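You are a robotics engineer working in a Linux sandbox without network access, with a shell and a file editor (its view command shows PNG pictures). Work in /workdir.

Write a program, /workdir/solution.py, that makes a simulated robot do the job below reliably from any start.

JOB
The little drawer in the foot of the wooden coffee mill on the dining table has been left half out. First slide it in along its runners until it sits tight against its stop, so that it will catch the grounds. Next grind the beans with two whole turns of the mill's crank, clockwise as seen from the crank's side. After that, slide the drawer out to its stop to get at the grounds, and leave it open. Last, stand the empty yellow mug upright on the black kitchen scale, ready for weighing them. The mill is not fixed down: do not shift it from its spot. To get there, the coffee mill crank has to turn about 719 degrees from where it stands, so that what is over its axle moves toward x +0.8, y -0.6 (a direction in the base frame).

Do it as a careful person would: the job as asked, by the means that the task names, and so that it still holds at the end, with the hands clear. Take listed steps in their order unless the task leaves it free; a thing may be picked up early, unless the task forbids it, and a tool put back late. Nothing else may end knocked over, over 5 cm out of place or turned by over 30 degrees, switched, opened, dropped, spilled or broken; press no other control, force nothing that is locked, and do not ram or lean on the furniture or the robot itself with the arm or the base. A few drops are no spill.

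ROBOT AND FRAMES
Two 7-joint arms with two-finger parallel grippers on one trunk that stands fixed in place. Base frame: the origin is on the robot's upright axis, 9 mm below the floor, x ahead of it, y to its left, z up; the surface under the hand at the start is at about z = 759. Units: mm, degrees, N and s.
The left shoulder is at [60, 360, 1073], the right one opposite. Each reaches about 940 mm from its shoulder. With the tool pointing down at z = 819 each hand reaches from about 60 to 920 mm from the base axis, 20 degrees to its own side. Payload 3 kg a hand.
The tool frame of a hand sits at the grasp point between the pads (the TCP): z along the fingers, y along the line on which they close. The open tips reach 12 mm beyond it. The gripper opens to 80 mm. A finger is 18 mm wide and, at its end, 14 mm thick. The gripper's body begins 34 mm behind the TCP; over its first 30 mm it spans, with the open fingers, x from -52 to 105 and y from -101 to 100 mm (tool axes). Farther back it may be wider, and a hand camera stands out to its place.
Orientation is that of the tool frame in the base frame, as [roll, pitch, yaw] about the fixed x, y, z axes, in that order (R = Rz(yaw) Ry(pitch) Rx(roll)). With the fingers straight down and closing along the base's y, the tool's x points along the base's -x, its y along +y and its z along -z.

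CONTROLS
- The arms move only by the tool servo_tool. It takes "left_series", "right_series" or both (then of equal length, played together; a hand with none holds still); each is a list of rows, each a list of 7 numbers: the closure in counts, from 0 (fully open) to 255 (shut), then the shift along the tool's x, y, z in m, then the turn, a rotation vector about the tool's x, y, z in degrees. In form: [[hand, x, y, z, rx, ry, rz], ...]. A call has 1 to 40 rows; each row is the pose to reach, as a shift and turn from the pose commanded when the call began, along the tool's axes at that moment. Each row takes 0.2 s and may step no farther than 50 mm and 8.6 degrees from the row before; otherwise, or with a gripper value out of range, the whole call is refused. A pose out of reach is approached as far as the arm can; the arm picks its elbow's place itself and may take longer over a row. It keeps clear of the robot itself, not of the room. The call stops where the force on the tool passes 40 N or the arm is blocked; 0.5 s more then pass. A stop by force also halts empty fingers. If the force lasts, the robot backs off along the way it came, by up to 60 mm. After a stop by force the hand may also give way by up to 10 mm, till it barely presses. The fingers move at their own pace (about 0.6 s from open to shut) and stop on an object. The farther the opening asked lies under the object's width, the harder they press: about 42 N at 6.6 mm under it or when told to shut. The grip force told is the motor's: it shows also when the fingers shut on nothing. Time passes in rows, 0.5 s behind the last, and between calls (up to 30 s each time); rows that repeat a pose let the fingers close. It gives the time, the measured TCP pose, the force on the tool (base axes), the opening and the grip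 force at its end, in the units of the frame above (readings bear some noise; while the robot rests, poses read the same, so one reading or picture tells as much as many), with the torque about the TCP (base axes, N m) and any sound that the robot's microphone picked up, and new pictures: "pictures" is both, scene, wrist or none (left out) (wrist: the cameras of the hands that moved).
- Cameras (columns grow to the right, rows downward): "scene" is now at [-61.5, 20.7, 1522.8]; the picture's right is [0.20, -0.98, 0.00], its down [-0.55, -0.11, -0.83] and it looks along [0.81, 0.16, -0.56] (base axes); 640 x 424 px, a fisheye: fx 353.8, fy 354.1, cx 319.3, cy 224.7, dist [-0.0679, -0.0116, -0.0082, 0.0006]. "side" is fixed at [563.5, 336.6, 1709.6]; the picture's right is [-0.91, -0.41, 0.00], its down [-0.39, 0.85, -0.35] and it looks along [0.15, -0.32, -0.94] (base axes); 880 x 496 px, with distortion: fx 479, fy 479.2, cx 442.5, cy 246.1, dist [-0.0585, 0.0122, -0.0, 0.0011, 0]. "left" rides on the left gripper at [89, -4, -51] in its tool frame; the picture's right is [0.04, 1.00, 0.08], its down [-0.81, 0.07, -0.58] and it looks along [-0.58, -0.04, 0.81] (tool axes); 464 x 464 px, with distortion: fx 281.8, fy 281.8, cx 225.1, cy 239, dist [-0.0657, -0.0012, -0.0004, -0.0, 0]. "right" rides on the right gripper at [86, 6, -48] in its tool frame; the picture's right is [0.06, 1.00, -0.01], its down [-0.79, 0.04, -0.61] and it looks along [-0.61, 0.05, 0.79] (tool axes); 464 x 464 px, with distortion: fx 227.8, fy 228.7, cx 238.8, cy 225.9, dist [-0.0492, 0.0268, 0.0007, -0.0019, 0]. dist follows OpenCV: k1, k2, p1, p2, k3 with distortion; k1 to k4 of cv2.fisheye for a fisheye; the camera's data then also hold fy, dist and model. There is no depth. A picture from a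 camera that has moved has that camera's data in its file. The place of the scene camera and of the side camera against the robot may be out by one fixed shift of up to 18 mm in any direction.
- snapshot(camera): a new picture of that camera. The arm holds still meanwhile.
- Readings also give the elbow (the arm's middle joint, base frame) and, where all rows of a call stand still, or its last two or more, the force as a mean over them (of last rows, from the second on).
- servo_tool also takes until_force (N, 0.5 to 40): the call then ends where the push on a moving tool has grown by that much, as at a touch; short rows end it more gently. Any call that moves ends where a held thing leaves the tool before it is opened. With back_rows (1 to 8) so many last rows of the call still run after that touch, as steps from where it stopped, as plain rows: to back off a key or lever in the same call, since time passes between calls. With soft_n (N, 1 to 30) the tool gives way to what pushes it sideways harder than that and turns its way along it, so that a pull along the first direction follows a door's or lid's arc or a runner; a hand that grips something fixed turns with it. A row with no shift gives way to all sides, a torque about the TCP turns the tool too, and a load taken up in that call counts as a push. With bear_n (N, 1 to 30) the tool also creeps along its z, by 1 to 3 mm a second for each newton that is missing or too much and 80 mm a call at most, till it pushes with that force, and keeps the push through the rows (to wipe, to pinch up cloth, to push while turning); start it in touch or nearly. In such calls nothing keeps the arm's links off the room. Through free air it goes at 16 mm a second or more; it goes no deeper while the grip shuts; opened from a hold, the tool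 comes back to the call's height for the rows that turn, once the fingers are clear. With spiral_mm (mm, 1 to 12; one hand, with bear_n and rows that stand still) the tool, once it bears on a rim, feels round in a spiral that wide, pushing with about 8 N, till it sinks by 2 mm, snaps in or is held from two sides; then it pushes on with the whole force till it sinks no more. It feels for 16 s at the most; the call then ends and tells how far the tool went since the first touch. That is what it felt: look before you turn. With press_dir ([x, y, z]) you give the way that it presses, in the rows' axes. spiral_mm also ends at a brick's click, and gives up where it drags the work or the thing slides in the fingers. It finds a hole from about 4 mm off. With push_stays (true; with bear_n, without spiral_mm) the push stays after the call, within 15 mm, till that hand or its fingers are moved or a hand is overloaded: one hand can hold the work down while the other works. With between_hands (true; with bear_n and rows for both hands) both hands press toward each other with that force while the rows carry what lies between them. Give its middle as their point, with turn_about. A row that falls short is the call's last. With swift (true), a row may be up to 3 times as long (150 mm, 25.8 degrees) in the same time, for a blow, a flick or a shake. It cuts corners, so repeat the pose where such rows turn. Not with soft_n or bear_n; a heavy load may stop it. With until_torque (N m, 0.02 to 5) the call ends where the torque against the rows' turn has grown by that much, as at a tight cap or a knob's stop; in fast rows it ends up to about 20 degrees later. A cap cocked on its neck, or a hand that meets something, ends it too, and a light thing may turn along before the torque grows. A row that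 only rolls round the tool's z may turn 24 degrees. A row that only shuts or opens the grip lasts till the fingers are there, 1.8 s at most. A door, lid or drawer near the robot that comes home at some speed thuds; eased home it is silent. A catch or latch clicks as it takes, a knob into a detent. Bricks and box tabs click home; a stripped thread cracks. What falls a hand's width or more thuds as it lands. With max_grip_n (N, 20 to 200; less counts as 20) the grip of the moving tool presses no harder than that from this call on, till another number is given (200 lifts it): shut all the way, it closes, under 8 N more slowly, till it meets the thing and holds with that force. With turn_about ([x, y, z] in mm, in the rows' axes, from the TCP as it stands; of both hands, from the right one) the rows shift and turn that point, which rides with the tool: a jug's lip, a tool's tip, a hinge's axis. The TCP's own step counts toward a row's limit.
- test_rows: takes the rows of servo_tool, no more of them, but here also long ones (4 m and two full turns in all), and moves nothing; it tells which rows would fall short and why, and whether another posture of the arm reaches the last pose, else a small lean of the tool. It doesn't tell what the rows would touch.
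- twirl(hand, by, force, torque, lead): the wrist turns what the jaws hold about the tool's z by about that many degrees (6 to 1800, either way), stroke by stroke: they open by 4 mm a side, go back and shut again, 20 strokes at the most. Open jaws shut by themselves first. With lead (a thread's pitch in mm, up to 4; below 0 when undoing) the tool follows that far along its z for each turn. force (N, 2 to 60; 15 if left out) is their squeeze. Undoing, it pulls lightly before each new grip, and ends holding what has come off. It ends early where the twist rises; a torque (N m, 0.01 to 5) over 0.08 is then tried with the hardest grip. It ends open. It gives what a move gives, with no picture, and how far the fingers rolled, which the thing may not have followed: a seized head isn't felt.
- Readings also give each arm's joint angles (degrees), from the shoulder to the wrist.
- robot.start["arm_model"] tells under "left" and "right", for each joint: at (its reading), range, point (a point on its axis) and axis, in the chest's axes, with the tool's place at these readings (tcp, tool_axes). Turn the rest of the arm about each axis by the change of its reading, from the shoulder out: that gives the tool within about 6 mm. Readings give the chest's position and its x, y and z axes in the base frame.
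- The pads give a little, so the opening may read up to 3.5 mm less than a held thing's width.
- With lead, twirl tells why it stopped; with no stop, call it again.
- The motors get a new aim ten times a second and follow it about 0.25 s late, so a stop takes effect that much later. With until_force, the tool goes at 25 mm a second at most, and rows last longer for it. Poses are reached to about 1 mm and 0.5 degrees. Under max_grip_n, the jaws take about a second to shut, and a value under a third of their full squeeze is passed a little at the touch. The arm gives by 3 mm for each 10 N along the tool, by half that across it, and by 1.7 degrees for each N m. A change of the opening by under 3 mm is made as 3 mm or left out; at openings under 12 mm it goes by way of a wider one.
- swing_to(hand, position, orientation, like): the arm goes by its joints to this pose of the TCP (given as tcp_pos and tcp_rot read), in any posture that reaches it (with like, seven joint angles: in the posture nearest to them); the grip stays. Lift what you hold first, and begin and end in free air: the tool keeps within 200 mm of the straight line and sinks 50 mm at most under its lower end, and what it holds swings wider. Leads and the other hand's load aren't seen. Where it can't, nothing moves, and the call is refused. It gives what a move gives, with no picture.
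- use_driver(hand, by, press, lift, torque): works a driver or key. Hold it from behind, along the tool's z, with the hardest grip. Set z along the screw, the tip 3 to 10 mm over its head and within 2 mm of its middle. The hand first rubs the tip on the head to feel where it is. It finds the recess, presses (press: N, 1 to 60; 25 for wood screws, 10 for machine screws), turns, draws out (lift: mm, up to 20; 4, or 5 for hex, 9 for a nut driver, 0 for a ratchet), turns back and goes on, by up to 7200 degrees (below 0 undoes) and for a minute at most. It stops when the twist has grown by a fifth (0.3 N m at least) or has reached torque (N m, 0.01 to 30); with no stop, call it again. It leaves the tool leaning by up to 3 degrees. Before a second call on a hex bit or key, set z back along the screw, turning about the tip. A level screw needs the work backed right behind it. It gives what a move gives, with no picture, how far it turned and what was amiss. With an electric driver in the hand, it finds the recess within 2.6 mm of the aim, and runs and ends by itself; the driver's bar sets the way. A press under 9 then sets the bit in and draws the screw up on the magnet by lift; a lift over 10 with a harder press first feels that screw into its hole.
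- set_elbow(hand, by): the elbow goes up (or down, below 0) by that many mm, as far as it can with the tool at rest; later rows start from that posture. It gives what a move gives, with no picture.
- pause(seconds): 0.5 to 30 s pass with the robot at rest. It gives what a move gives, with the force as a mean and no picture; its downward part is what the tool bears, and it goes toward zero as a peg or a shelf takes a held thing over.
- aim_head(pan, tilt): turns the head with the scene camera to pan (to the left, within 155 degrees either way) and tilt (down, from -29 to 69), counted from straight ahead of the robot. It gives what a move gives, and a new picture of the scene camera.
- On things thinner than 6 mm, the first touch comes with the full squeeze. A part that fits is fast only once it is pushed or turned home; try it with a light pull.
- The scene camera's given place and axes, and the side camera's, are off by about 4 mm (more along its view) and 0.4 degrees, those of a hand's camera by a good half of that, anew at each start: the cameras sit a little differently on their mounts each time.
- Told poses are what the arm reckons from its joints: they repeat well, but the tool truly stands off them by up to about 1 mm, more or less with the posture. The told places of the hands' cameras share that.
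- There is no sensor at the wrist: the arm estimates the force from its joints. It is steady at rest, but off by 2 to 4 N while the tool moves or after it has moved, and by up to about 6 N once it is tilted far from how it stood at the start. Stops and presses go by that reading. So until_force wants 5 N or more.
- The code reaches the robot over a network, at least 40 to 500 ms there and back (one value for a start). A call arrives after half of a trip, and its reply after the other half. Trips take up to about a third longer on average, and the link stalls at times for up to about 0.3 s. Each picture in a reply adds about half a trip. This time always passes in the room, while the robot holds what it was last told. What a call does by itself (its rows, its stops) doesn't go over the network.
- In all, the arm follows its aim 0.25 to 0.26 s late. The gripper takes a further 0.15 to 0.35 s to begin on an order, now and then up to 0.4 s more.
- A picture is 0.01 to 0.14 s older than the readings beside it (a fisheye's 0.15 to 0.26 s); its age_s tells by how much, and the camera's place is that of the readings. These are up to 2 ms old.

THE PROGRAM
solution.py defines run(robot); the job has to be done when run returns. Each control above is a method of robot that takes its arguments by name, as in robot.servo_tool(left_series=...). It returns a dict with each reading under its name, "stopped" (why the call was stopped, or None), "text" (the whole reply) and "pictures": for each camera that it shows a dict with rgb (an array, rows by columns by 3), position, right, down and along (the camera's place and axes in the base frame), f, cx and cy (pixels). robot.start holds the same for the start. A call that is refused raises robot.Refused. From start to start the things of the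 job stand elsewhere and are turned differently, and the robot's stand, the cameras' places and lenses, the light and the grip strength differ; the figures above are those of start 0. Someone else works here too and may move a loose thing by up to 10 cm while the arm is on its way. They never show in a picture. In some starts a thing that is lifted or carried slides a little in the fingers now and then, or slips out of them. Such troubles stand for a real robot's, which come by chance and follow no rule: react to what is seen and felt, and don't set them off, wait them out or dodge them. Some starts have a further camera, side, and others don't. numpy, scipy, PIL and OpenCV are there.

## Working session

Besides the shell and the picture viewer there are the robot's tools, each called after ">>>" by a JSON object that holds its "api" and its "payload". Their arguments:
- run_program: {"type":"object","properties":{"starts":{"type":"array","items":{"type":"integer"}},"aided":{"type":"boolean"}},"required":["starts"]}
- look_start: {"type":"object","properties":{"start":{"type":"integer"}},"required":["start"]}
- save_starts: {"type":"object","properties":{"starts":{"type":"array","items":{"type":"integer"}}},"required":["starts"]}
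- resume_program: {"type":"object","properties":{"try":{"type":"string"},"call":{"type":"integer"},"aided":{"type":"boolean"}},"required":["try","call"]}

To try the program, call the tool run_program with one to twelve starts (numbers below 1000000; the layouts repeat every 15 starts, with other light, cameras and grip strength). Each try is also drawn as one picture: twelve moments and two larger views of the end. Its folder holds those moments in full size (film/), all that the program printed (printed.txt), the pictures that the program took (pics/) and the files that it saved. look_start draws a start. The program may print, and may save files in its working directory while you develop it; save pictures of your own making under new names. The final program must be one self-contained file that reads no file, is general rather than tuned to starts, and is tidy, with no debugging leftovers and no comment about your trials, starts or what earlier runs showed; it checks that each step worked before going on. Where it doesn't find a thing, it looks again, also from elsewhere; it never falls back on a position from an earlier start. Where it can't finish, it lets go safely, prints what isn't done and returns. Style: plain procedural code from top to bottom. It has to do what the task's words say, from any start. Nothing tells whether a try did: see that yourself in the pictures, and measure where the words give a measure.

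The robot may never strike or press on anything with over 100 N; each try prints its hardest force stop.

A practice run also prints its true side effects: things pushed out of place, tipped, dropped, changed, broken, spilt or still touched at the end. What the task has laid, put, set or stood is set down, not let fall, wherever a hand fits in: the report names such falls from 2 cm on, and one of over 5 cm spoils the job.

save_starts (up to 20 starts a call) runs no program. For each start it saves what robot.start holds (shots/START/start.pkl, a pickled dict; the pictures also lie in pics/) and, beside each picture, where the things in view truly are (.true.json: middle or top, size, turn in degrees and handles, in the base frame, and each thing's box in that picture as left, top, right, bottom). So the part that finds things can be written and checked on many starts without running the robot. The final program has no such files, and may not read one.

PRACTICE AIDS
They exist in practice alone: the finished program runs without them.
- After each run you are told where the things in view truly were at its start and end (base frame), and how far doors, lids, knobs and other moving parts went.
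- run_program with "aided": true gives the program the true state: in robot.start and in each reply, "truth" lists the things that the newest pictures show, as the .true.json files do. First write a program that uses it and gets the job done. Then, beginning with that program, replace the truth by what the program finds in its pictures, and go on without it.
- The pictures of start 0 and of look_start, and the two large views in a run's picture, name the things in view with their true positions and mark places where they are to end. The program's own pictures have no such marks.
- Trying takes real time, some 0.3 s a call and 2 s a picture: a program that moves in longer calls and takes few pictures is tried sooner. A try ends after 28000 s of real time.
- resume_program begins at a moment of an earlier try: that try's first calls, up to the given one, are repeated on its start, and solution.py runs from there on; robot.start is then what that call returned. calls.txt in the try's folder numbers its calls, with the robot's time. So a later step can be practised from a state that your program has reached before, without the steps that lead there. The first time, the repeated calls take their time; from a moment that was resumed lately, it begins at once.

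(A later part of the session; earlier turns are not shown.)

>>> {"api": "run_program", "payload": {"starts": [207,208,209,210,211,212,213,214,215,216,217,218]}}

```text
start 207: the program ran to its end; ended at 419 s after 196 calls; force stops 0; side effects: none; picture: runs/028_start207/film.png
truly, at the start (base frame, mm): coffee mill drawer middle [805.0, 70.0, 768.0], slid to 34.0 (shut 0.0, open 65.0); coffee mill crank middle [822.0, -32.0, 835.0], turned to 1.4 degrees (shut 0.0, open 360.0); mug middle [841.0, -281.0, 786.0], turned -137.0 degrees; kitchen scale pan top [768.0, 336.0, 758.0], turned -92.0 degrees; kitchen scale tare button middle [662.0, 286.0, 759.0], slid to -0.0 (shut 0.0, open 2.0); kitchen scale middle [750.0, 337.0, 749.0], turned -92.0 degrees; chess rook middle [851.0, -413.0, 776.0], turned -171.0 degrees; coffee mill middle [838.0, 44.0, 826.0], turned -129.0 degrees; chess pawn middle [858.0, -457.0, 773.0], turned 99.0 degrees; chess knight middle [895.0, -405.0, 779.0], turned -171.0 degrees
truly, at the end (base frame, mm): coffee mill drawer middle [781.0, 89.0, 768.0], slid to 65.0 (shut 0.0, open 65.0); coffee mill crank middle [821.0, -33.0, 831.0], turned to 727.7 degrees (shut 0.0, open 360.0); mug middle [754.0, 327.0, 804.0], turned -138.0 degrees; kitchen scale pan top [768.0, 336.0, 758.0], turned -92.0 degrees; kitchen scale tare button middle [662.0, 286.0, 759.0], slid to -0.0 (shut 0.0, open 2.0)
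truly, parts that move: coffee mill drawer slides from 0 (shut) to 65 (open) mm: 34 at the start, -0 to 65 on the way, 65 at the end; coffee mill crank turns from 0 (shut) to 360 (open) degrees: 1.4 at the start, 1.4 to 727.7 on the way, 727.7 at the end; kitchen scale tare button slides from 0 (shut) to 2 (open) mm: -0 at the start, -0 to -0 on the way, -0 at the end; spray bottle trigger turns from 0 (shut) to 20 (open) degrees: -0 at the start, -0 to -0 on the way, -0 at the end
Done: shut the drawer
Done: turn the crank twice
Done: open the drawer
Done: stand the mug on the scale
Done: check that the drawer is open

start 208: the program ran to its end; ended at 461 s after 226 calls; force stops 0; side effects: none; picture: runs/028_start208/film.png
truly, at the start (base frame, mm): coffee mill drawer middle [818.0, 17.0, 786.0], slid to 30.0 (shut 0.0, open 65.0); coffee mill crank middle [819.0, -83.0, 853.0], turned to 1.4 degrees (shut 0.0, open 360.0); mug middle [688.0, -195.0, 805.0], turned 84.0 degrees; kitchen scale pan top [819.0, 298.0, 777.0], turned -107.0 degrees; kitchen scale tare button middle [703.0, 276.0, 778.0], slid to -0.0 (shut 0.0, open 2.0); kitchen scale middle [801.0, 303.0, 768.0], turned -107.0 degrees; coffee mill middle [845.0, -10.0, 844.0], turned -136.0 degrees
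truly, at the end (base frame, mm): coffee mill drawer middle [796.0, 42.0, 786.0], slid to 65.0 (shut 0.0, open 65.0); coffee mill crank middle [820.0, -84.0, 850.0], turned to 725.8 degrees (shut 0.0, open 360.0); mug middle [815.0, 313.0, 823.0], turned 93.0 degrees; kitchen scale pan top [819.0, 298.0, 777.0], turned -107.0 degrees; chess rook middle [740.0, -566.0, 795.0], turned -145.0 degrees
truly, parts that move: coffee mill drawer slides from 0 (shut) to 65 (open) mm: 30 at the start, 0 to 65 on the way, 65 at the end; coffee mill crank turns from 0 (shut) to 360 (open) degrees: 1.4 at the start, 1.4 to 725.8 on the way, 725.8 at the end; kitchen scale tare button slides from 0 (shut) to 2 (open) mm: -0 at the start, -0 to -0 on the way, -0 at the end; spray bottle trigger turns from 0 (shut) to 20 (open) degrees: -0 at the start, -0 to -0 on the way, -0 at the end
Done: shut the drawer
Done: turn the crank twice
Done: open the drawer
The mug isn't where it stood.
Done: stand the mug on the scale
Done: check that the drawer is open

start 209: the program ran to its end; ended at 434 s after 206 calls; force stops 0; side effects: none; picture: runs/028_start209/film.png
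truly, at the start (base frame, mm): coffee mill drawer middle [763.0, 73.0, 777.0], slid to 31.8 (shut 0.0, open 65.0); coffee mill crank middle [776.0, -28.0, 843.0], turned to 1.4 degrees (shut 0.0, open 360.0); mug middle [867.0, -217.0, 795.0], turned 110.0 degrees; kitchen scale pan top [737.0, 355.0, 767.0], turned -68.0 degrees; kitchen scale tare button middle [661.0, 265.0, 768.0], slid to -0.0 (shut 0.0, open 2.0); kitchen scale middle [720.0, 348.0, 758.0], turned -68.0 degrees; spray bottle trigger middle [867.0, 563.0, 975.0], turned to -0.0 degrees (shut 0.0, open 20.0); spray bottle middle [831.0, 560.0, 884.0], turned -175.0 degrees; coffee mill middle [794.0, 48.0, 835.0], turned -129.0 degrees
truly, at the end (base frame, mm): coffee mill drawer middle [737.0, 94.0, 777.0], slid to 64.9 (shut 0.0, open 65.0); coffee mill crank middle [776.0, -28.0, 842.0], turned to 724.4 degrees (shut 0.0, open 360.0); mug middle [729.0, 371.0, 813.0], turned 106.0 degrees; kitchen scale pan top [737.0, 355.0, 767.0], turned -68.0 degrees; spray bottle trigger middle [867.0, 563.0, 975.0], turned to -0.0 degrees (shut 0.0, open 20.0); chess rook middle [757.0, -468.0, 785.0], turned -156.0 degrees; kitchen scale tare button middle [661.0, 265.0, 768.0], slid to -0.0 (shut 0.0, open 2.0)
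truly, parts that move: coffee mill drawer slides from 0 (shut) to 65 (open) mm: 31.8 at the start, -0 to 64.9 on the way, 64.9 at the end; coffee mill crank turns from 0 (shut) to 360 (open) degrees: 1.4 at the start, 1.4 to 724.4 on the way, 724.4 at the end; kitchen scale tare button slides from 0 (shut) to 2 (open) mm: -0 at the start, -0 to -0 on the way, -0 at the end; spray bottle trigger turns from 0 (shut) to 20 (open) degrees: -0 at the start, -0 to -0 on the way, -0 at the end
Done: shut the drawer
Done: turn the crank twice
Done: open the drawer
Done: stand the mug on the scale
Done: check that the drawer is open

start 210: the program ran to its end; ended at 435 s after 200 calls; force stops 0; side effects: none; picture: runs/028_start210/film.png
truly, at the start (base frame, mm): coffee mill drawer middle [780.0, 61.0, 787.0], slid to 30.0 (shut 0.0, open 65.0); coffee mill crank middle [793.0, -39.0, 853.0], turned to 1.4 degrees (shut 0.0, open 360.0); mug middle [750.0, -273.0, 805.0], turned 160.0 degrees; kitchen scale pan top [745.0, 319.0, 777.0], turned -102.0 degrees; kitchen scale tare button middle [632.0, 286.0, 778.0], slid to -0.0 (shut 0.0, open 2.0); kitchen scale middle [728.0, 322.0, 768.0], turned -102.0 degrees; coffee mill middle [810.0, 36.0, 845.0], turned -129.0 degrees; spray bottle middle [868.0, 497.0, 894.0], turned 154.0 degrees; chess bishop middle [816.0, -441.0, 801.0], turned -144.0 degrees; chess knight middle [780.0, -467.0, 798.0], turned -144.0 degrees; chess queen middle [852.0, -414.0, 805.0], turned -144.0 degrees; chess rook middle [744.0, -494.0, 795.0], turned -144.0 degrees; chess king middle [888.0, -387.0, 808.0], turned -144.0 degrees
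truly, at the end (base frame, mm): coffee mill drawer middle [753.0, 83.0, 787.0], slid to 64.9 (shut 0.0, open 65.0); coffee mill crank middle [792.0, -39.0, 850.0], turned to 726.9 degrees (shut 0.0, open 360.0); mug middle [725.0, 323.0, 823.0], turned 160.0 degrees; kitchen scale pan top [745.0, 319.0, 777.0], turned -102.0 degrees; kitchen scale tare button middle [632.0, 286.0, 778.0], slid to -0.0 (shut 0.0, open 2.0); chess rook middle [744.0, -494.0, 795.0], turned -144.0 degrees
truly, parts that move: coffee mill drawer slides from 0 (shut) to 65 (open) mm: 30 at the start, -0 to 64.9 on the way, 64.9 at the end; coffee mill crank turns from 0 (shut) to 360 (open) degrees: 1.4 at the start, 1.4 to 726.9 on the way, 726.9 at the end; kitchen scale tare button slides from 0 (shut) to 2 (open) mm: -0 at the start, -0 to -0 on the way, -0 at the end; spray bottle trigger turns from 0 (shut) to 20 (open) degrees: -0 at the start, -0 to -0 on the way, -0 at the end
Done: shut the drawer
Done: turn the crank twice
Done: open the drawer
Done: stand the mug on the scale
Done: check that the drawer is open

start 211: the program ran to its end; ended at 431 s after 202 calls; force stops 0; side effects: none; picture: runs/028_start211/film.png
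truly, at the start (base frame, mm): coffee mill drawer middle [805.0, 79.0, 768.0], slid to 30.0 (shut 0.0, open 65.0); coffee mill crank middle [815.0, -22.0, 835.0], turned to 1.4 degrees (shut 0.0, open 360.0); mug middle [647.0, -15.0, 787.0], turned -23.0 degrees; kitchen scale pan top [772.0, 366.0, 759.0], turned -67.0 degrees; kitchen scale tare button middle [698.0, 275.0, 760.0], slid to -0.0 (shut 0.0, open 2.0); coffee mill middle [834.0, 54.0, 826.0], turned -131.0 degrees; kitchen scale middle [755.0, 359.0, 750.0], turned -67.0 degrees
truly, at the end (base frame, mm): coffee mill drawer middle [778.0, 101.0, 768.0], slid to 65.0 (shut 0.0, open 65.0); coffee mill crank middle [815.0, -22.0, 832.0], turned to 725.8 degrees (shut 0.0, open 360.0); mug middle [790.0, 355.0, 805.0], turned -25.0 degrees; kitchen scale pan top [772.0, 366.0, 759.0], turned -67.0 degrees; chess rook middle [727.0, -513.0, 777.0], turned -148.0 degrees
truly, parts that move: coffee mill drawer slides from 0 (shut) to 65 (open) mm: 30 at the start, 0 to 65 on the way, 65 at the end; coffee mill crank turns from 0 (shut) to 360 (open) degrees: 1.4 at the start, 1.4 to 725.8 on the way, 725.8 at the end; kitchen scale tare button slides from 0 (shut) to 2 (open) mm: -0 at the start, -0 to -0 on the way, -0 at the end; spray bottle trigger turns from 0 (shut) to 20 (open) degrees: -0 at the start, -0 to -0 on the way, -0 at the end
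Done: shut the drawer
Done: turn the crank twice
Done: open the drawer
Done: stand the mug on the scale
Done: check that the drawer is open

start 212: the program ran to its end; ended at 475 s after 221 calls; force stops 0; side effects: none; picture: runs/028_start212/film.png
truly, at the start (base frame, mm): coffee mill drawer middle [738.0, -89.0, 776.0], slid to 28.2 (shut 0.0, open 65.0); coffee mill crank middle [730.0, -189.0, 843.0], turned to 1.4 degrees (shut 0.0, open 360.0); mug middle [688.0, -366.0, 794.0], turned -123.0 degrees; kitchen scale pan top [765.0, 174.0, 766.0], turned -95.0 degrees; kitchen scale tare button middle [656.0, 128.0, 767.0], slid to -0.0 (shut 0.0, open 2.0); kitchen scale middle [747.0, 175.0, 757.0], turned -95.0 degrees; coffee mill middle [762.0, -118.0, 834.0], turned -141.0 degrees; spray bottle trigger middle [906.0, 354.0, 974.0], turned to -0.0 degrees (shut 0.0, open 20.0); spray bottle middle [870.0, 361.0, 883.0], turned 170.0 degrees; chess knight middle [706.0, -608.0, 787.0], turned -166.0 degrees; chess rook middle [662.0, -619.0, 784.0], turned -166.0 degrees; chess bishop middle [750.0, -598.0, 790.0], turned -166.0 degrees; chess queen middle [793.0, -587.0, 794.0], turned -166.0 degrees; chess king middle [837.0, -576.0, 797.0], turned -166.0 degrees; chess pawn middle [673.0, -663.0, 781.0], turned 104.0 degrees; chess pawn middle [717.0, -652.0, 781.0], turned 104.0 degrees
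truly, at the end (base frame, mm): coffee mill drawer middle [715.0, -61.0, 776.0], slid to 65.0 (shut 0.0, open 65.0); coffee mill crank middle [730.0, -188.0, 839.0], turned to 727.6 degrees (shut 0.0, open 360.0); mug middle [757.0, 159.0, 812.0], turned -121.0 degrees; kitchen scale pan top [765.0, 174.0, 766.0], turned -95.0 degrees; chess rook middle [662.0, -619.0, 784.0], turned -166.0 degrees; chess knight middle [706.0, -608.0, 787.0], turned -166.0 degrees; chess pawn middle [673.0, -663.0, 781.0], turned 104.0 degrees
truly, parts that move: coffee mill drawer slides from 0 (shut) to 65 (open) mm: 28.2 at the start, -0 to 65 on the way, 65 at the end; coffee mill crank turns from 0 (shut) to 360 (open) degrees: 1.4 at the start, 1.4 to 727.6 on the way, 727.6 at the end; kitchen scale tare button slides from 0 (shut) to 2 (open) mm: -0 at the start, -0 to -0 on the way, -0 at the end; spray bottle trigger turns from 0 (shut) to 20 (open) degrees: -0 at the start, -0 to -0 on the way, -0 at the end
Done: shut the drawer
Done: turn the crank twice
Done: open the drawer
The mug isn't where it stood.
Done: stand the mug on the scale
Done: check that the drawer is open

start 213: the program ran to its end; ended at 374 s after 201 calls; force stops 0; side effects: none; picture: runs/028_start213/film.png
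truly, at the start (base frame, mm): coffee mill drawer middle [774.0, 34.0, 774.0], slid to 34.2 (shut 0.0, open 65.0); coffee mill crank middle [781.0, -69.0, 840.0], turned to 1.4 degrees (shut 0.0, open 360.0); mug middle [698.0, -197.0, 792.0], turned 112.0 degrees; kitchen scale pan top [771.0, 297.0, 764.0], turned -84.0 degrees; kitchen scale tare button middle [673.0, 232.0, 765.0], slid to -0.0 (shut 0.0, open 2.0); kitchen scale middle [753.0, 295.0, 755.0], turned -84.0 degrees; coffee mill middle [804.0, 5.0, 832.0], turned -134.0 degrees
truly, at the end (base frame, mm): coffee mill drawer middle [752.0, 56.0, 774.0], slid to 65.0 (shut 0.0, open 65.0); coffee mill crank middle [780.0, -69.0, 836.0], turned to 727.5 degrees (shut 0.0, open 360.0); mug middle [763.0, 314.0, 810.0], turned 108.0 degrees; kitchen scale pan top [771.0, 297.0, 764.0], turned -84.0 degrees
truly, parts that move: coffee mill drawer slides from 0 (shut) to 65 (open) mm: 34.2 at the start, -0 to 65 on the way, 65 at the end; coffee mill crank turns from 0 (shut) to 360 (open) degrees: 1.4 at the start, 1.4 to 727.5 on the way, 727.5 at the end; kitchen scale tare button slides from 0 (shut) to 2 (open) mm: -0 at the start, -0 to -0 on the way, -0 at the end; spray bottle trigger turns from 0 (shut) to 20 (open) degrees: -0 at the start, -0 to -0 on the way, -0 at the end
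Done: shut the drawer
Done: turn the crank twice
Done: open the drawer
Done: stand the mug on the scale
Done: check that the drawer is open

start 214: the program ran to its end; ended at 423 s after 199 calls; force stops 0; side effects: none; picture: runs/028_start214/film.png
truly, at the start (base frame, mm): coffee mill drawer middle [731.0, 19.0, 784.0], slid to 30.0 (shut 0.0, open 65.0); coffee mill crank middle [729.0, -82.0, 850.0], turned to 1.4 degrees (shut 0.0, open 360.0); mug middle [809.0, -279.0, 802.0], turned -152.0 degrees; kitchen scale pan top [746.0, 293.0, 774.0], turned -81.0 degrees; kitchen scale tare button middle [652.0, 223.0, 775.0], slid to -0.0 (shut 0.0, open 2.0); coffee mill middle [757.0, -10.0, 842.0], turned -137.0 degrees; kitchen scale middle [729.0, 290.0, 765.0], turned -81.0 degrees; chess rook middle [682.0, -483.0, 792.0], turned -170.0 degrees; chess knight middle [726.0, -475.0, 795.0], turned -170.0 degrees; spray bottle trigger middle [908.0, 431.0, 981.0], turned to -0.0 degrees (shut 0.0, open 20.0); chess bishop middle [771.0, -468.0, 798.0], turned -170.0 degrees; chess pawn middle [690.0, -527.0, 789.0], turned 100.0 degrees; chess queen middle [815.0, -460.0, 802.0], turned -170.0 degrees; chess pawn middle [734.0, -520.0, 789.0], turned 100.0 degrees; spray bottle middle [872.0, 438.0, 891.0], turned 169.0 degrees; chess pawn middle [778.0, -512.0, 789.0], turned 100.0 degrees
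truly, at the end (base frame, mm): coffee mill drawer middle [708.0, 44.0, 784.0], slid to 64.9 (shut 0.0, open 65.0); coffee mill crank middle [729.0, -82.0, 847.0], turned to 726.8 degrees (shut 0.0, open 360.0); mug middle [732.0, 282.0, 820.0], turned -155.0 degrees; kitchen scale pan top [746.0, 293.0, 774.0], turned -81.0 degrees; chess rook middle [682.0, -483.0, 792.0], turned -170.0 degrees; chess pawn middle [690.0, -527.0, 789.0], turned 100.0 degrees; chess knight middle [726.0, -475.0, 795.0], turned -170.0 degrees; chess pawn middle [734.0, -520.0, 789.0], turned 100.0 degrees; chess bishop middle [771.0, -468.0, 798.0], turned -170.0 degrees
truly, parts that move: coffee mill drawer slides from 0 (shut) to 65 (open) mm: 30 at the start, -0 to 64.9 on the way, 64.9 at the end; coffee mill crank turns from 0 (shut) to 360 (open) degrees: 1.4 at the start, 1.4 to 726.8 on the way, 726.8 at the end; kitchen scale tare button slides from 0 (shut) to 2 (open) mm: -0 at the start, -0 to -0 on the way, -0 at the end; spray bottle trigger turns from 0 (shut) to 20 (open) degrees: -0 at the start, -0 to -0 on the way, -0 at the end
Done: shut the drawer
Done: turn the crank twice
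Done: open the drawer
Done: stand the mug on the scale
Done: check that the drawer is open

start 215: the program ran to its end; ended at 467 s after 203 calls; force stops 0; side effects: none; picture: runs/028_start215/film.png
truly, at the start (base frame, mm): coffee mill drawer middle [802.0, 78.0, 781.0], slid to 34.1 (shut 0.0, open 65.0); coffee mill crank middle [811.0, -25.0, 847.0], turned to 1.4 degrees (shut 0.0, open 360.0); mug middle [701.0, -263.0, 799.0], turned 105.0 degrees; kitchen scale pan top [785.0, 345.0, 771.0], turned -97.0 degrees; kitchen scale tare button middle [675.0, 303.0, 772.0], slid to -0.0 (shut 0.0, open 2.0); kitchen scale middle [768.0, 347.0, 762.0], turned -97.0 degrees
truly, at the end (base frame, mm): coffee mill drawer middle [780.0, 100.0, 781.0], slid to 65.0 (shut 0.0, open 65.0); coffee mill crank middle [810.0, -25.0, 844.0], turned to 726.4 degrees (shut 0.0, open 360.0); mug middle [779.0, 360.0, 817.0], turned 108.0 degrees; kitchen scale pan top [785.0, 345.0, 771.0], turned -97.0 degrees; chess rook middle [731.0, -570.0, 789.0], turned -126.0 degrees; kitchen scale tare button middle [675.0, 303.0, 772.0], slid to -0.0 (shut 0.0, open 2.0); chess knight middle [758.0, -534.0, 792.0], turned -126.0 degrees
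truly, parts that move: coffee mill drawer slides from 0 (shut) to 65 (open) mm: 34.1 at the start, -0 to 65 on the way, 65 at the end; coffee mill crank turns from 0 (shut) to 360 (open) degrees: 1.4 at the start, 1.4 to 726.4 on the way, 726.4 at the end; kitchen scale tare button slides from 0 (shut) to 2 (open) mm: -0 at the start, -0 to -0 on the way, -0 at the end; spray bottle trigger turns from 0 (shut) to 20 (open) degrees: -0 at the start, -0 to -0 on the way, -0 at the end
Done: shut the drawer
Done: turn the crank twice
Done: open the drawer
The mug isn't where it stood.
Done: stand the mug on the scale
Done: check that the drawer is open

start 216: the program ran to its end; ended at 473 s after 217 calls; force stops 0; side effects: none; picture: runs/028_start216/film.png
truly, at the start (base frame, mm): coffee mill drawer middle [804.0, -18.0, 771.0], slid to 30.0 (shut 0.0, open 65.0); coffee mill crank middle [800.0, -118.0, 837.0], turned to 1.4 degrees (shut 0.0, open 360.0); mug middle [634.0, -196.0, 789.0], turned 110.0 degrees; kitchen scale pan top [807.0, 249.0, 761.0], turned -110.0 degrees; kitchen scale tare button middle [690.0, 234.0, 762.0], slid to -0.0 (shut 0.0, open 2.0); kitchen scale middle [790.0, 256.0, 752.0], turned -110.0 degrees; spray bottle trigger middle [945.0, 381.0, 968.0], turned to -0.0 degrees (shut 0.0, open 20.0); coffee mill middle [829.0, -47.0, 829.0], turned -139.0 degrees; spray bottle middle [939.0, 417.0, 878.0], turned 99.0 degrees; chess rook middle [696.0, -570.0, 779.0], turned -168.0 degrees; chess knight middle [740.0, -560.0, 782.0], turned -168.0 degrees; chess bishop middle [784.0, -551.0, 785.0], turned -168.0 degrees; chess queen middle [828.0, -542.0, 789.0], turned -168.0 degrees; chess pawn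 middle [706.0, -614.0, 776.0], turned 102.0 degrees
truly, at the end (base frame, mm): coffee mill drawer middle [780.0, 8.0, 771.0], slid to 64.6 (shut 0.0, open 65.0); coffee mill crank middle [800.0, -118.0, 834.0], turned to 726.6 degrees (shut 0.0, open 360.0); mug middle [797.0, 262.0, 807.0], turned 114.0 degrees; kitchen scale pan top [807.0, 249.0, 761.0], turned -110.0 degrees; chess rook middle [696.0, -570.0, 779.0], turned -168.0 degrees; chess pawn middle [706.0, -614.0, 776.0], turned 102.0 degrees; chess knight middle [740.0, -560.0, 782.0], turned -168.0 degrees
truly, parts that move: coffee mill drawer slides from 0 (shut) to 65 (open) mm: 30 at the start, -0 to 64.6 on the way, 64.6 at the end; coffee mill crank turns from 0 (shut) to 360 (open) degrees: 1.4 at the start, 1.4 to 726.6 on the way, 726.6 at the end; kitchen scale tare button slides from 0 (shut) to 2 (open) mm: -0 at the start, -0 to -0 on the way, -0 at the end; spray bottle trigger turns from 0 (shut) to 20 (open) degrees: -0 at the start, -0 to -0 on the way, -0 at the end
Done: shut the drawer
Done: turn the crank twice
Done: open the drawer
Done: stand the mug on the scale
Done: check that the drawer is open

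start 217: the program ran to its end; ended at 379 s after 200 calls; force stops 0; side effects: none; picture: runs/028_start217/film.png
truly, at the start (base frame, mm): coffee mill drawer middle [775.0, 52.0, 782.0], slid to 30.0 (shut 0.0, open 65.0); coffee mill crank middle [785.0, -48.0, 848.0], turned to 1.4 degrees (shut 0.0, open 360.0); mug middle [812.0, -119.0, 800.0], turned 179.0 degrees; kitchen scale pan top [752.0, 333.0, 772.0], turned -101.0 degrees; kitchen scale tare button middle [640.0, 298.0, 773.0], slid to -0.0 (shut 0.0, open 2.0); kitchen scale middle [734.0, 336.0, 763.0], turned -101.0 degrees; coffee mill middle [804.0, 27.0, 840.0], turned -130.0 degrees; spray bottle trigger middle [932.0, 481.0, 979.0], turned to -0.0 degrees (shut 0.0, open 20.0)
truly, at the end (base frame, mm): coffee mill drawer middle [748.0, 75.0, 782.0], slid to 65.0 (shut 0.0, open 65.0); coffee mill crank middle [785.0, -48.0, 844.0], turned to 727.5 degrees (shut 0.0, open 360.0); mug middle [738.0, 333.0, 818.0], turned -175.0 degrees; kitchen scale pan top [752.0, 333.0, 772.0], turned -101.0 degrees
truly, parts that move: coffee mill drawer slides from 0 (shut) to 65 (open) mm: 30 at the start, 0 to 65 on the way, 65 at the end; coffee mill crank turns from 0 (shut) to 360 (open) degrees: 1.4 at the start, 1.4 to 727.5 on the way, 727.5 at the end; kitchen scale tare button slides from 0 (shut) to 2 (open) mm: -0 at the start, -0 to -0 on the way, -0 at the end; spray bottle trigger turns from 0 (shut) to 20 (open) degrees: -0 at the start, -0 to -0 on the way, -0 at the end
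Done: shut the drawer
Done: turn the crank twice
Done: open the drawer
Done: stand the mug on the scale
Done: check that the drawer is open

start 218: the program ran to its end; ended at 394 s after 202 calls; force stops 0; side effects: none; picture: runs/028_start218/film.png
truly, at the start (base frame, mm): coffee mill drawer middle [739.0, 66.0, 771.0], slid to 25.8 (shut 0.0, open 65.0); coffee mill crank middle [740.0, -32.0, 838.0], turned to 1.4 degrees (shut 0.0, open 360.0); mug middle [825.0, -145.0, 789.0], turned 42.0 degrees; kitchen scale pan top [727.0, 350.0, 761.0], turned -105.0 degrees; kitchen scale tare button middle [612.0, 325.0, 762.0], slid to -0.0 (shut 0.0, open 2.0); kitchen scale middle [710.0, 355.0, 752.0], turned -105.0 degrees; coffee mill middle [764.0, 42.0, 829.0], turned -134.0 degrees; chess queen middle [759.0, -430.0, 789.0], turned -138.0 degrees; chess bishop middle [725.0, -460.0, 785.0], turned -138.0 degrees; chess king middle [792.0, -400.0, 792.0], turned -138.0 degrees; chess knight middle [692.0, -490.0, 782.0], turned -138.0 degrees
truly, at the end (base frame, mm): coffee mill drawer middle [711.0, 93.0, 771.0], slid to 65.0 (shut 0.0, open 65.0); coffee mill crank middle [740.0, -32.0, 834.0], turned to 728.0 degrees (shut 0.0, open 360.0); mug middle [739.0, 362.0, 807.0], turned 40.0 degrees; kitchen scale pan top [727.0, 350.0, 761.0], turned -105.0 degrees; chess rook middle [658.0, -521.0, 779.0], turned -138.0 degrees; chess knight middle [692.0, -490.0, 782.0], turned -138.0 degrees; kitchen scale tare button middle [612.0, 325.0, 762.0], slid to -0.0 (shut 0.0, open 2.0); chess pawn middle [689.0, -554.0, 776.0], turned 132.0 degrees; chess bishop middle [725.0, -460.0, 785.0], turned -138.0 degrees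; chess pawn middle [722.0, -524.0, 776.0], turned 132.0 degrees; chess queen middle [759.0, -430.0, 789.0], turned -138.0 degrees; chess pawn middle [755.0, -494.0, 776.0], turned 132.0 degrees; kitchen scale middle [710.0, 355.0, 752.0], turned -105.0 degrees
truly, parts that move: coffee mill drawer slides from 0 (shut) to 65 (open) mm: 25.8 at the start, -0 to 65 on the way, 65 at the end; coffee mill crank turns from 0 (shut) to 360 (open) degrees: 1.4 at the start, 1.4 to 728 on the way, 728 at the end; kitchen scale tare button slides from 0 (shut) to 2 (open) mm: -0 at the start, -0 to -0 on the way, -0 at the end; spray bottle trigger turns from 0 (shut) to 20 (open) degrees: -0 at the start, -0 to -0 on the way, -0 at the end
Done: shut the drawer
Done: turn the crank twice
Done: open the drawer
Done: stand the mug on the scale
Done: check that the drawer is open
```

>>> {"api": "run_program", "payload": {"starts": [219,220,221]}}

```text
start 219: the program ran to its end; ended at 415 s after 218 calls; force stops 0; side effects: none; picture: runs/029_start219/film.png
truly, at the start (base frame, mm): coffee mill drawer middle [807.0, -64.0, 768.0], slid to 27.1 (shut 0.0, open 65.0); coffee mill crank middle [795.0, -162.0, 834.0], turned to 1.4 degrees (shut 0.0, open 360.0); mug middle [719.0, -338.0, 786.0], turned 66.0 degrees; kitchen scale pan top [833.0, 209.0, 758.0], turned -78.0 degrees; kitchen scale tare button middle [743.0, 134.0, 759.0], slid to -0.0 (shut 0.0, open 2.0); kitchen scale middle [816.0, 205.0, 749.0], turned -78.0 degrees; spray bottle trigger middle [1019.0, 333.0, 965.0], turned to -0.0 degrees (shut 0.0, open 20.0); coffee mill middle [829.0, -92.0, 826.0], turned -142.0 degrees; chess king middle [794.0, -569.0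, 789.0], turned -134.0 degrees; chess bishop middle [825.0, -536.0, 782.0], turned -134.0 degrees; chess knight middle [856.0, -504.0, 779.0], turned -134.0 degrees; chess queen middle [763.0, -602.0, 786.0], turned -134.0 degrees; chess rook middle [887.0, -471.0, 776.0], turned -134.0 degrees; chess bishop middle [732.0, -634.0, 782.0], turned -134.0 degrees; spray bottle middle [1004.0, 367.0, 875.0], turned 113.0 degrees
truly, at the end (base frame, mm): coffee mill drawer middle [783.0, -34.0, 768.0], slid to 65.0 (shut 0.0, open 65.0); coffee mill crank middle [795.0, -162.0, 830.0], turned to 727.8 degrees (shut 0.0, open 360.0); mug middle [841.0, 224.0, 804.0], turned 60.0 degrees; kitchen scale pan top [833.0, 209.0, 758.0], turned -78.0 degrees
truly, parts that move: coffee mill drawer slides from 0 (shut) to 65 (open) mm: 27.1 at the start, -0 to 65 on the way, 65 at the end; coffee mill crank turns from 0 (shut) to 360 (open) degrees: 1.4 at the start, 1.4 to 727.8 on the way, 727.8 at the end; kitchen scale tare button slides from 0 (shut) to 2 (open) mm: -0 at the start, -0 to -0 on the way, -0 at the end; spray bottle trigger turns from 0 (shut) to 20 (open) degrees: -0 at the start, -0 to -0 on the way, -0 at the end
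Done: shut the drawer
Done: turn the crank twice
Done: open the drawer
Done: stand the mug on the scale
Done: check that the drawer is open

start 220: the program ran to its end; ended at 354 s after 185 calls; force stops 0; side effects: none; picture: runs/029_start220/film.png
truly, at the start (base frame, mm): coffee mill drawer middle [787.0, 61.0, 781.0], slid to 31.9 (shut 0.0, open 65.0); coffee mill crank middle [799.0, -41.0, 848.0], turned to 1.4 degrees (shut 0.0, open 360.0); mug middle [668.0, -234.0, 800.0], turned 124.0 degrees; kitchen scale pan top [770.0, 331.0, 772.0], turned -103.0 degrees; kitchen scale tare button middle [656.0, 301.0, 773.0], slid to -0.0 (shut 0.0, open 2.0); chess rook middle [780.0, -454.0, 790.0], turned -173.0 degrees; kitchen scale middle [752.0, 335.0, 763.0], turned -103.0 degrees; chess knight middle [824.0, -449.0, 793.0], turned -173.0 degrees; chess pawn middle [785.0, -498.0, 787.0], turned 97.0 degrees; chess bishop middle [869.0, -443.0, 796.0], turned -173.0 degrees; chess pawn middle [830.0, -493.0, 787.0], turned 97.0 degrees; coffee mill middle [818.0, 34.0, 839.0], turned -131.0 degrees; chess pawn middle [874.0, -488.0, 787.0], turned 97.0 degrees; chess queen middle [914.0, -438.0, 800.0], turned -173.0 degrees
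truly, at the end (base frame, mm): coffee mill drawer middle [762.0, 82.0, 781.0], slid to 65.0 (shut 0.0, open 65.0); coffee mill crank middle [798.0, -41.0, 844.0], turned to 727.2 degrees (shut 0.0, open 360.0); mug middle [759.0, 344.0, 818.0], turned 120.0 degrees; kitchen scale pan top [770.0, 331.0, 772.0], turned -103.0 degrees; kitchen scale tare button middle [656.0, 301.0, 773.0], slid to -0.0 (shut 0.0, open 2.0)
truly, parts that move: coffee mill drawer slides from 0 (shut) to 65 (open) mm: 31.9 at the start, -0 to 65 on the way, 65 at the end; coffee mill crank turns from 0 (shut) to 360 (open) degrees: 1.4 at the start, 1.4 to 727.2 on the way, 727.2 at the end; kitchen scale tare button slides from 0 (shut) to 2 (open) mm: -0 at the start, -0 to -0 on the way, -0 at the end; spray bottle trigger turns from 0 (shut) to 20 (open) degrees: -0 at the start, -0 to -0 on the way, -0 at the end
Done: shut the drawer
Done: turn the crank twice
Done: open the drawer
Done: stand the mug on the scale
Done: check that the drawer is open

start 221: the program ran to its end; ended at 383 s after 204 calls; force stops 0; side effects: none; picture: runs/029_start221/film.png
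truly, at the start (base frame, mm): coffee mill drawer middle [751.0, 60.0, 771.0], slid to 30.0 (shut 0.0, open 65.0); coffee mill crank middle [761.0, -40.0, 838.0], turned to 1.4 degrees (shut 0.0, open 360.0); mug middle [842.0, -146.0, 790.0], turned 72.0 degrees; kitchen scale pan top [721.0, 332.0, 762.0], turned -93.0 degrees; kitchen scale tare button middle [614.0, 283.0, 763.0], slid to -0.0 (shut 0.0, open 2.0); kitchen scale middle [703.0, 333.0, 753.0], turned -93.0 degrees; coffee mill middle [780.0, 35.0, 829.0], turned -131.0 degrees
truly, at the end (base frame, mm): coffee mill drawer middle [724.0, 82.0, 771.0], slid to 65.0 (shut 0.0, open 65.0); coffee mill crank middle [761.0, -41.0, 834.0], turned to 726.9 degrees (shut 0.0, open 360.0); mug middle [726.0, 345.0, 808.0], turned 70.0 degrees; kitchen scale pan top [721.0, 332.0, 762.0], turned -93.0 degrees; kitchen scale tare button middle [614.0, 283.0, 763.0], slid to -0.0 (shut 0.0, open 2.0)
truly, parts that move: coffee mill drawer slides from 0 (shut) to 65 (open) mm: 30 at the start, -0 to 65 on the way, 65 at the end; coffee mill crank turns from 0 (shut) to 360 (open) degrees: 1.4 at the start, 1.4 to 726.9 on the way, 726.9 at the end; kitchen scale tare button slides from 0 (shut) to 2 (open) mm: -0 at the start, -0 to -0 on the way, -0 at the end; spray bottle trigger turns from 0 (shut) to 20 (open) degrees: -0 at the start, -0 to -0 on the way, -0 at the end
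Done: shut the drawer
Done: turn the crank twice
Done: open the drawer
Done: stand the mug on the scale
Done: check that the drawer is open
```

```bash
cd /workdir && python3 -B - <<'E'
from PIL import Image, ImageDraw
import glob
ds=sorted(glob.glob('runs/028_start*'))+sorted(glob.glob('runs/029_start*'))
W=Image.new('RGB',(300*5,300*3))
for i,d in enumerate(ds):
    f=sorted(glob.glob(d+'/pics/*_left.png'))[-2]
    im=Image.open(f).convert('RGB').crop((0,0,400,400)).resize((300,300),Image.LANCZOS)
    ImageDraw.Draw(im).text((4,4),d[-3:],fill=(255,255,255))
    W.paste(im,(300*(i%5),300*(i//5)))
W.save('/tmp/ends.png')
E
md5sum solution.py runs/028_start207/solution.py; awk 'length>120' solution.py; grep -n "#" solution.py | grep -v -- "-----" | cut -c1-140
```

```text
789c3813f3318a04fbbdd8900c80bdde  solution.py
789c3813f3318a04fbbdd8900c80bdde  runs/028_start207/solution.py
22:TABLE_GUESS = 750.0  # only seeds the search; the height is then measured and felt
23:WAY_OVER_AXLE = np.array([0.8, -0.6, 0.0])  # as the job tells it; gives the mill's rough heading
27:TWO_TURNS = 723  # with a little to spare, so that they are whole
32:READINGS = {}  # the robot's newest readings
33:OPENING = {"left": 80.0, "right": 80.0}  # as last ordered
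34:LENS = {}  # place and direction of each hand's camera in its tool frame
36:MOUNT = {camera: np.zeros(6) for camera in ("left", "right", "scene")}  # shift and turn from the told pose
37:WORLD = {}  # the things as last seen, the table's map and how far the job has got
269:    if kind == "mug":  # grey inside a yellow wall
274:    elif kind == "mill":  # darker and redder than the table
277:    else:  # darker and greyer than the table
403:    outlines = (apart > 30) & (np.hypot(*slope) > np.where(apart < 70, 0.22, 0.1))  # shadows lie close to things
982:        WORLD["mill"]["crank"] = (angle + end) / 2  # the next reading is counted within half a turn of this
996:        turn, bite = mill_tool(180, 31), np.clip(10 + out, 10, 16)  # the hand's body must keep off the mill
999:        for opening in (18, 14, 0):  # by stages, so as not to jolt the mill
```

View /tmp/ends.png

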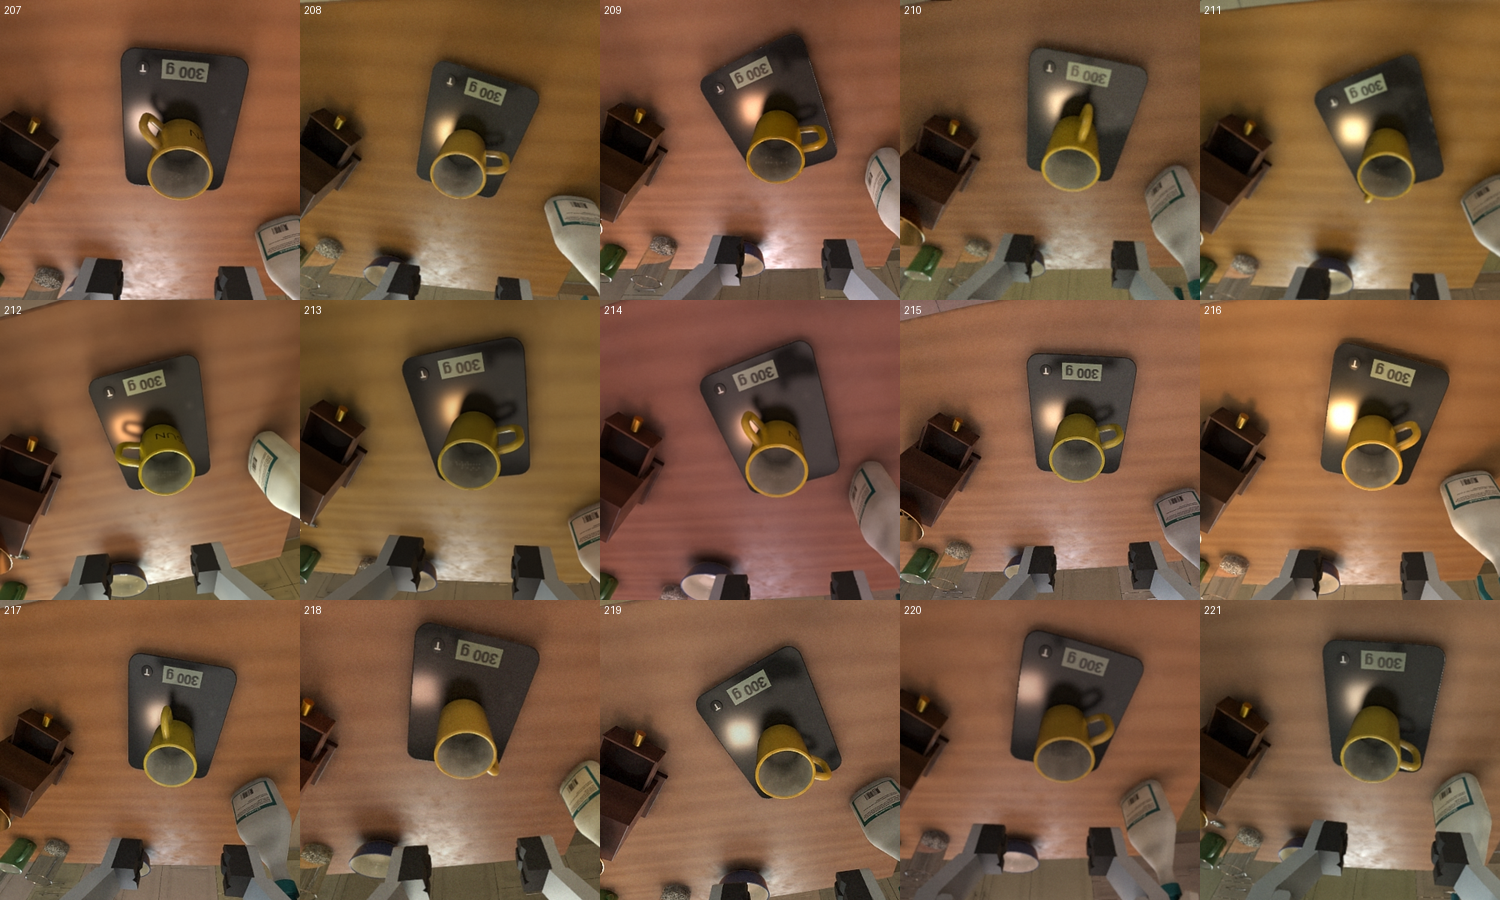

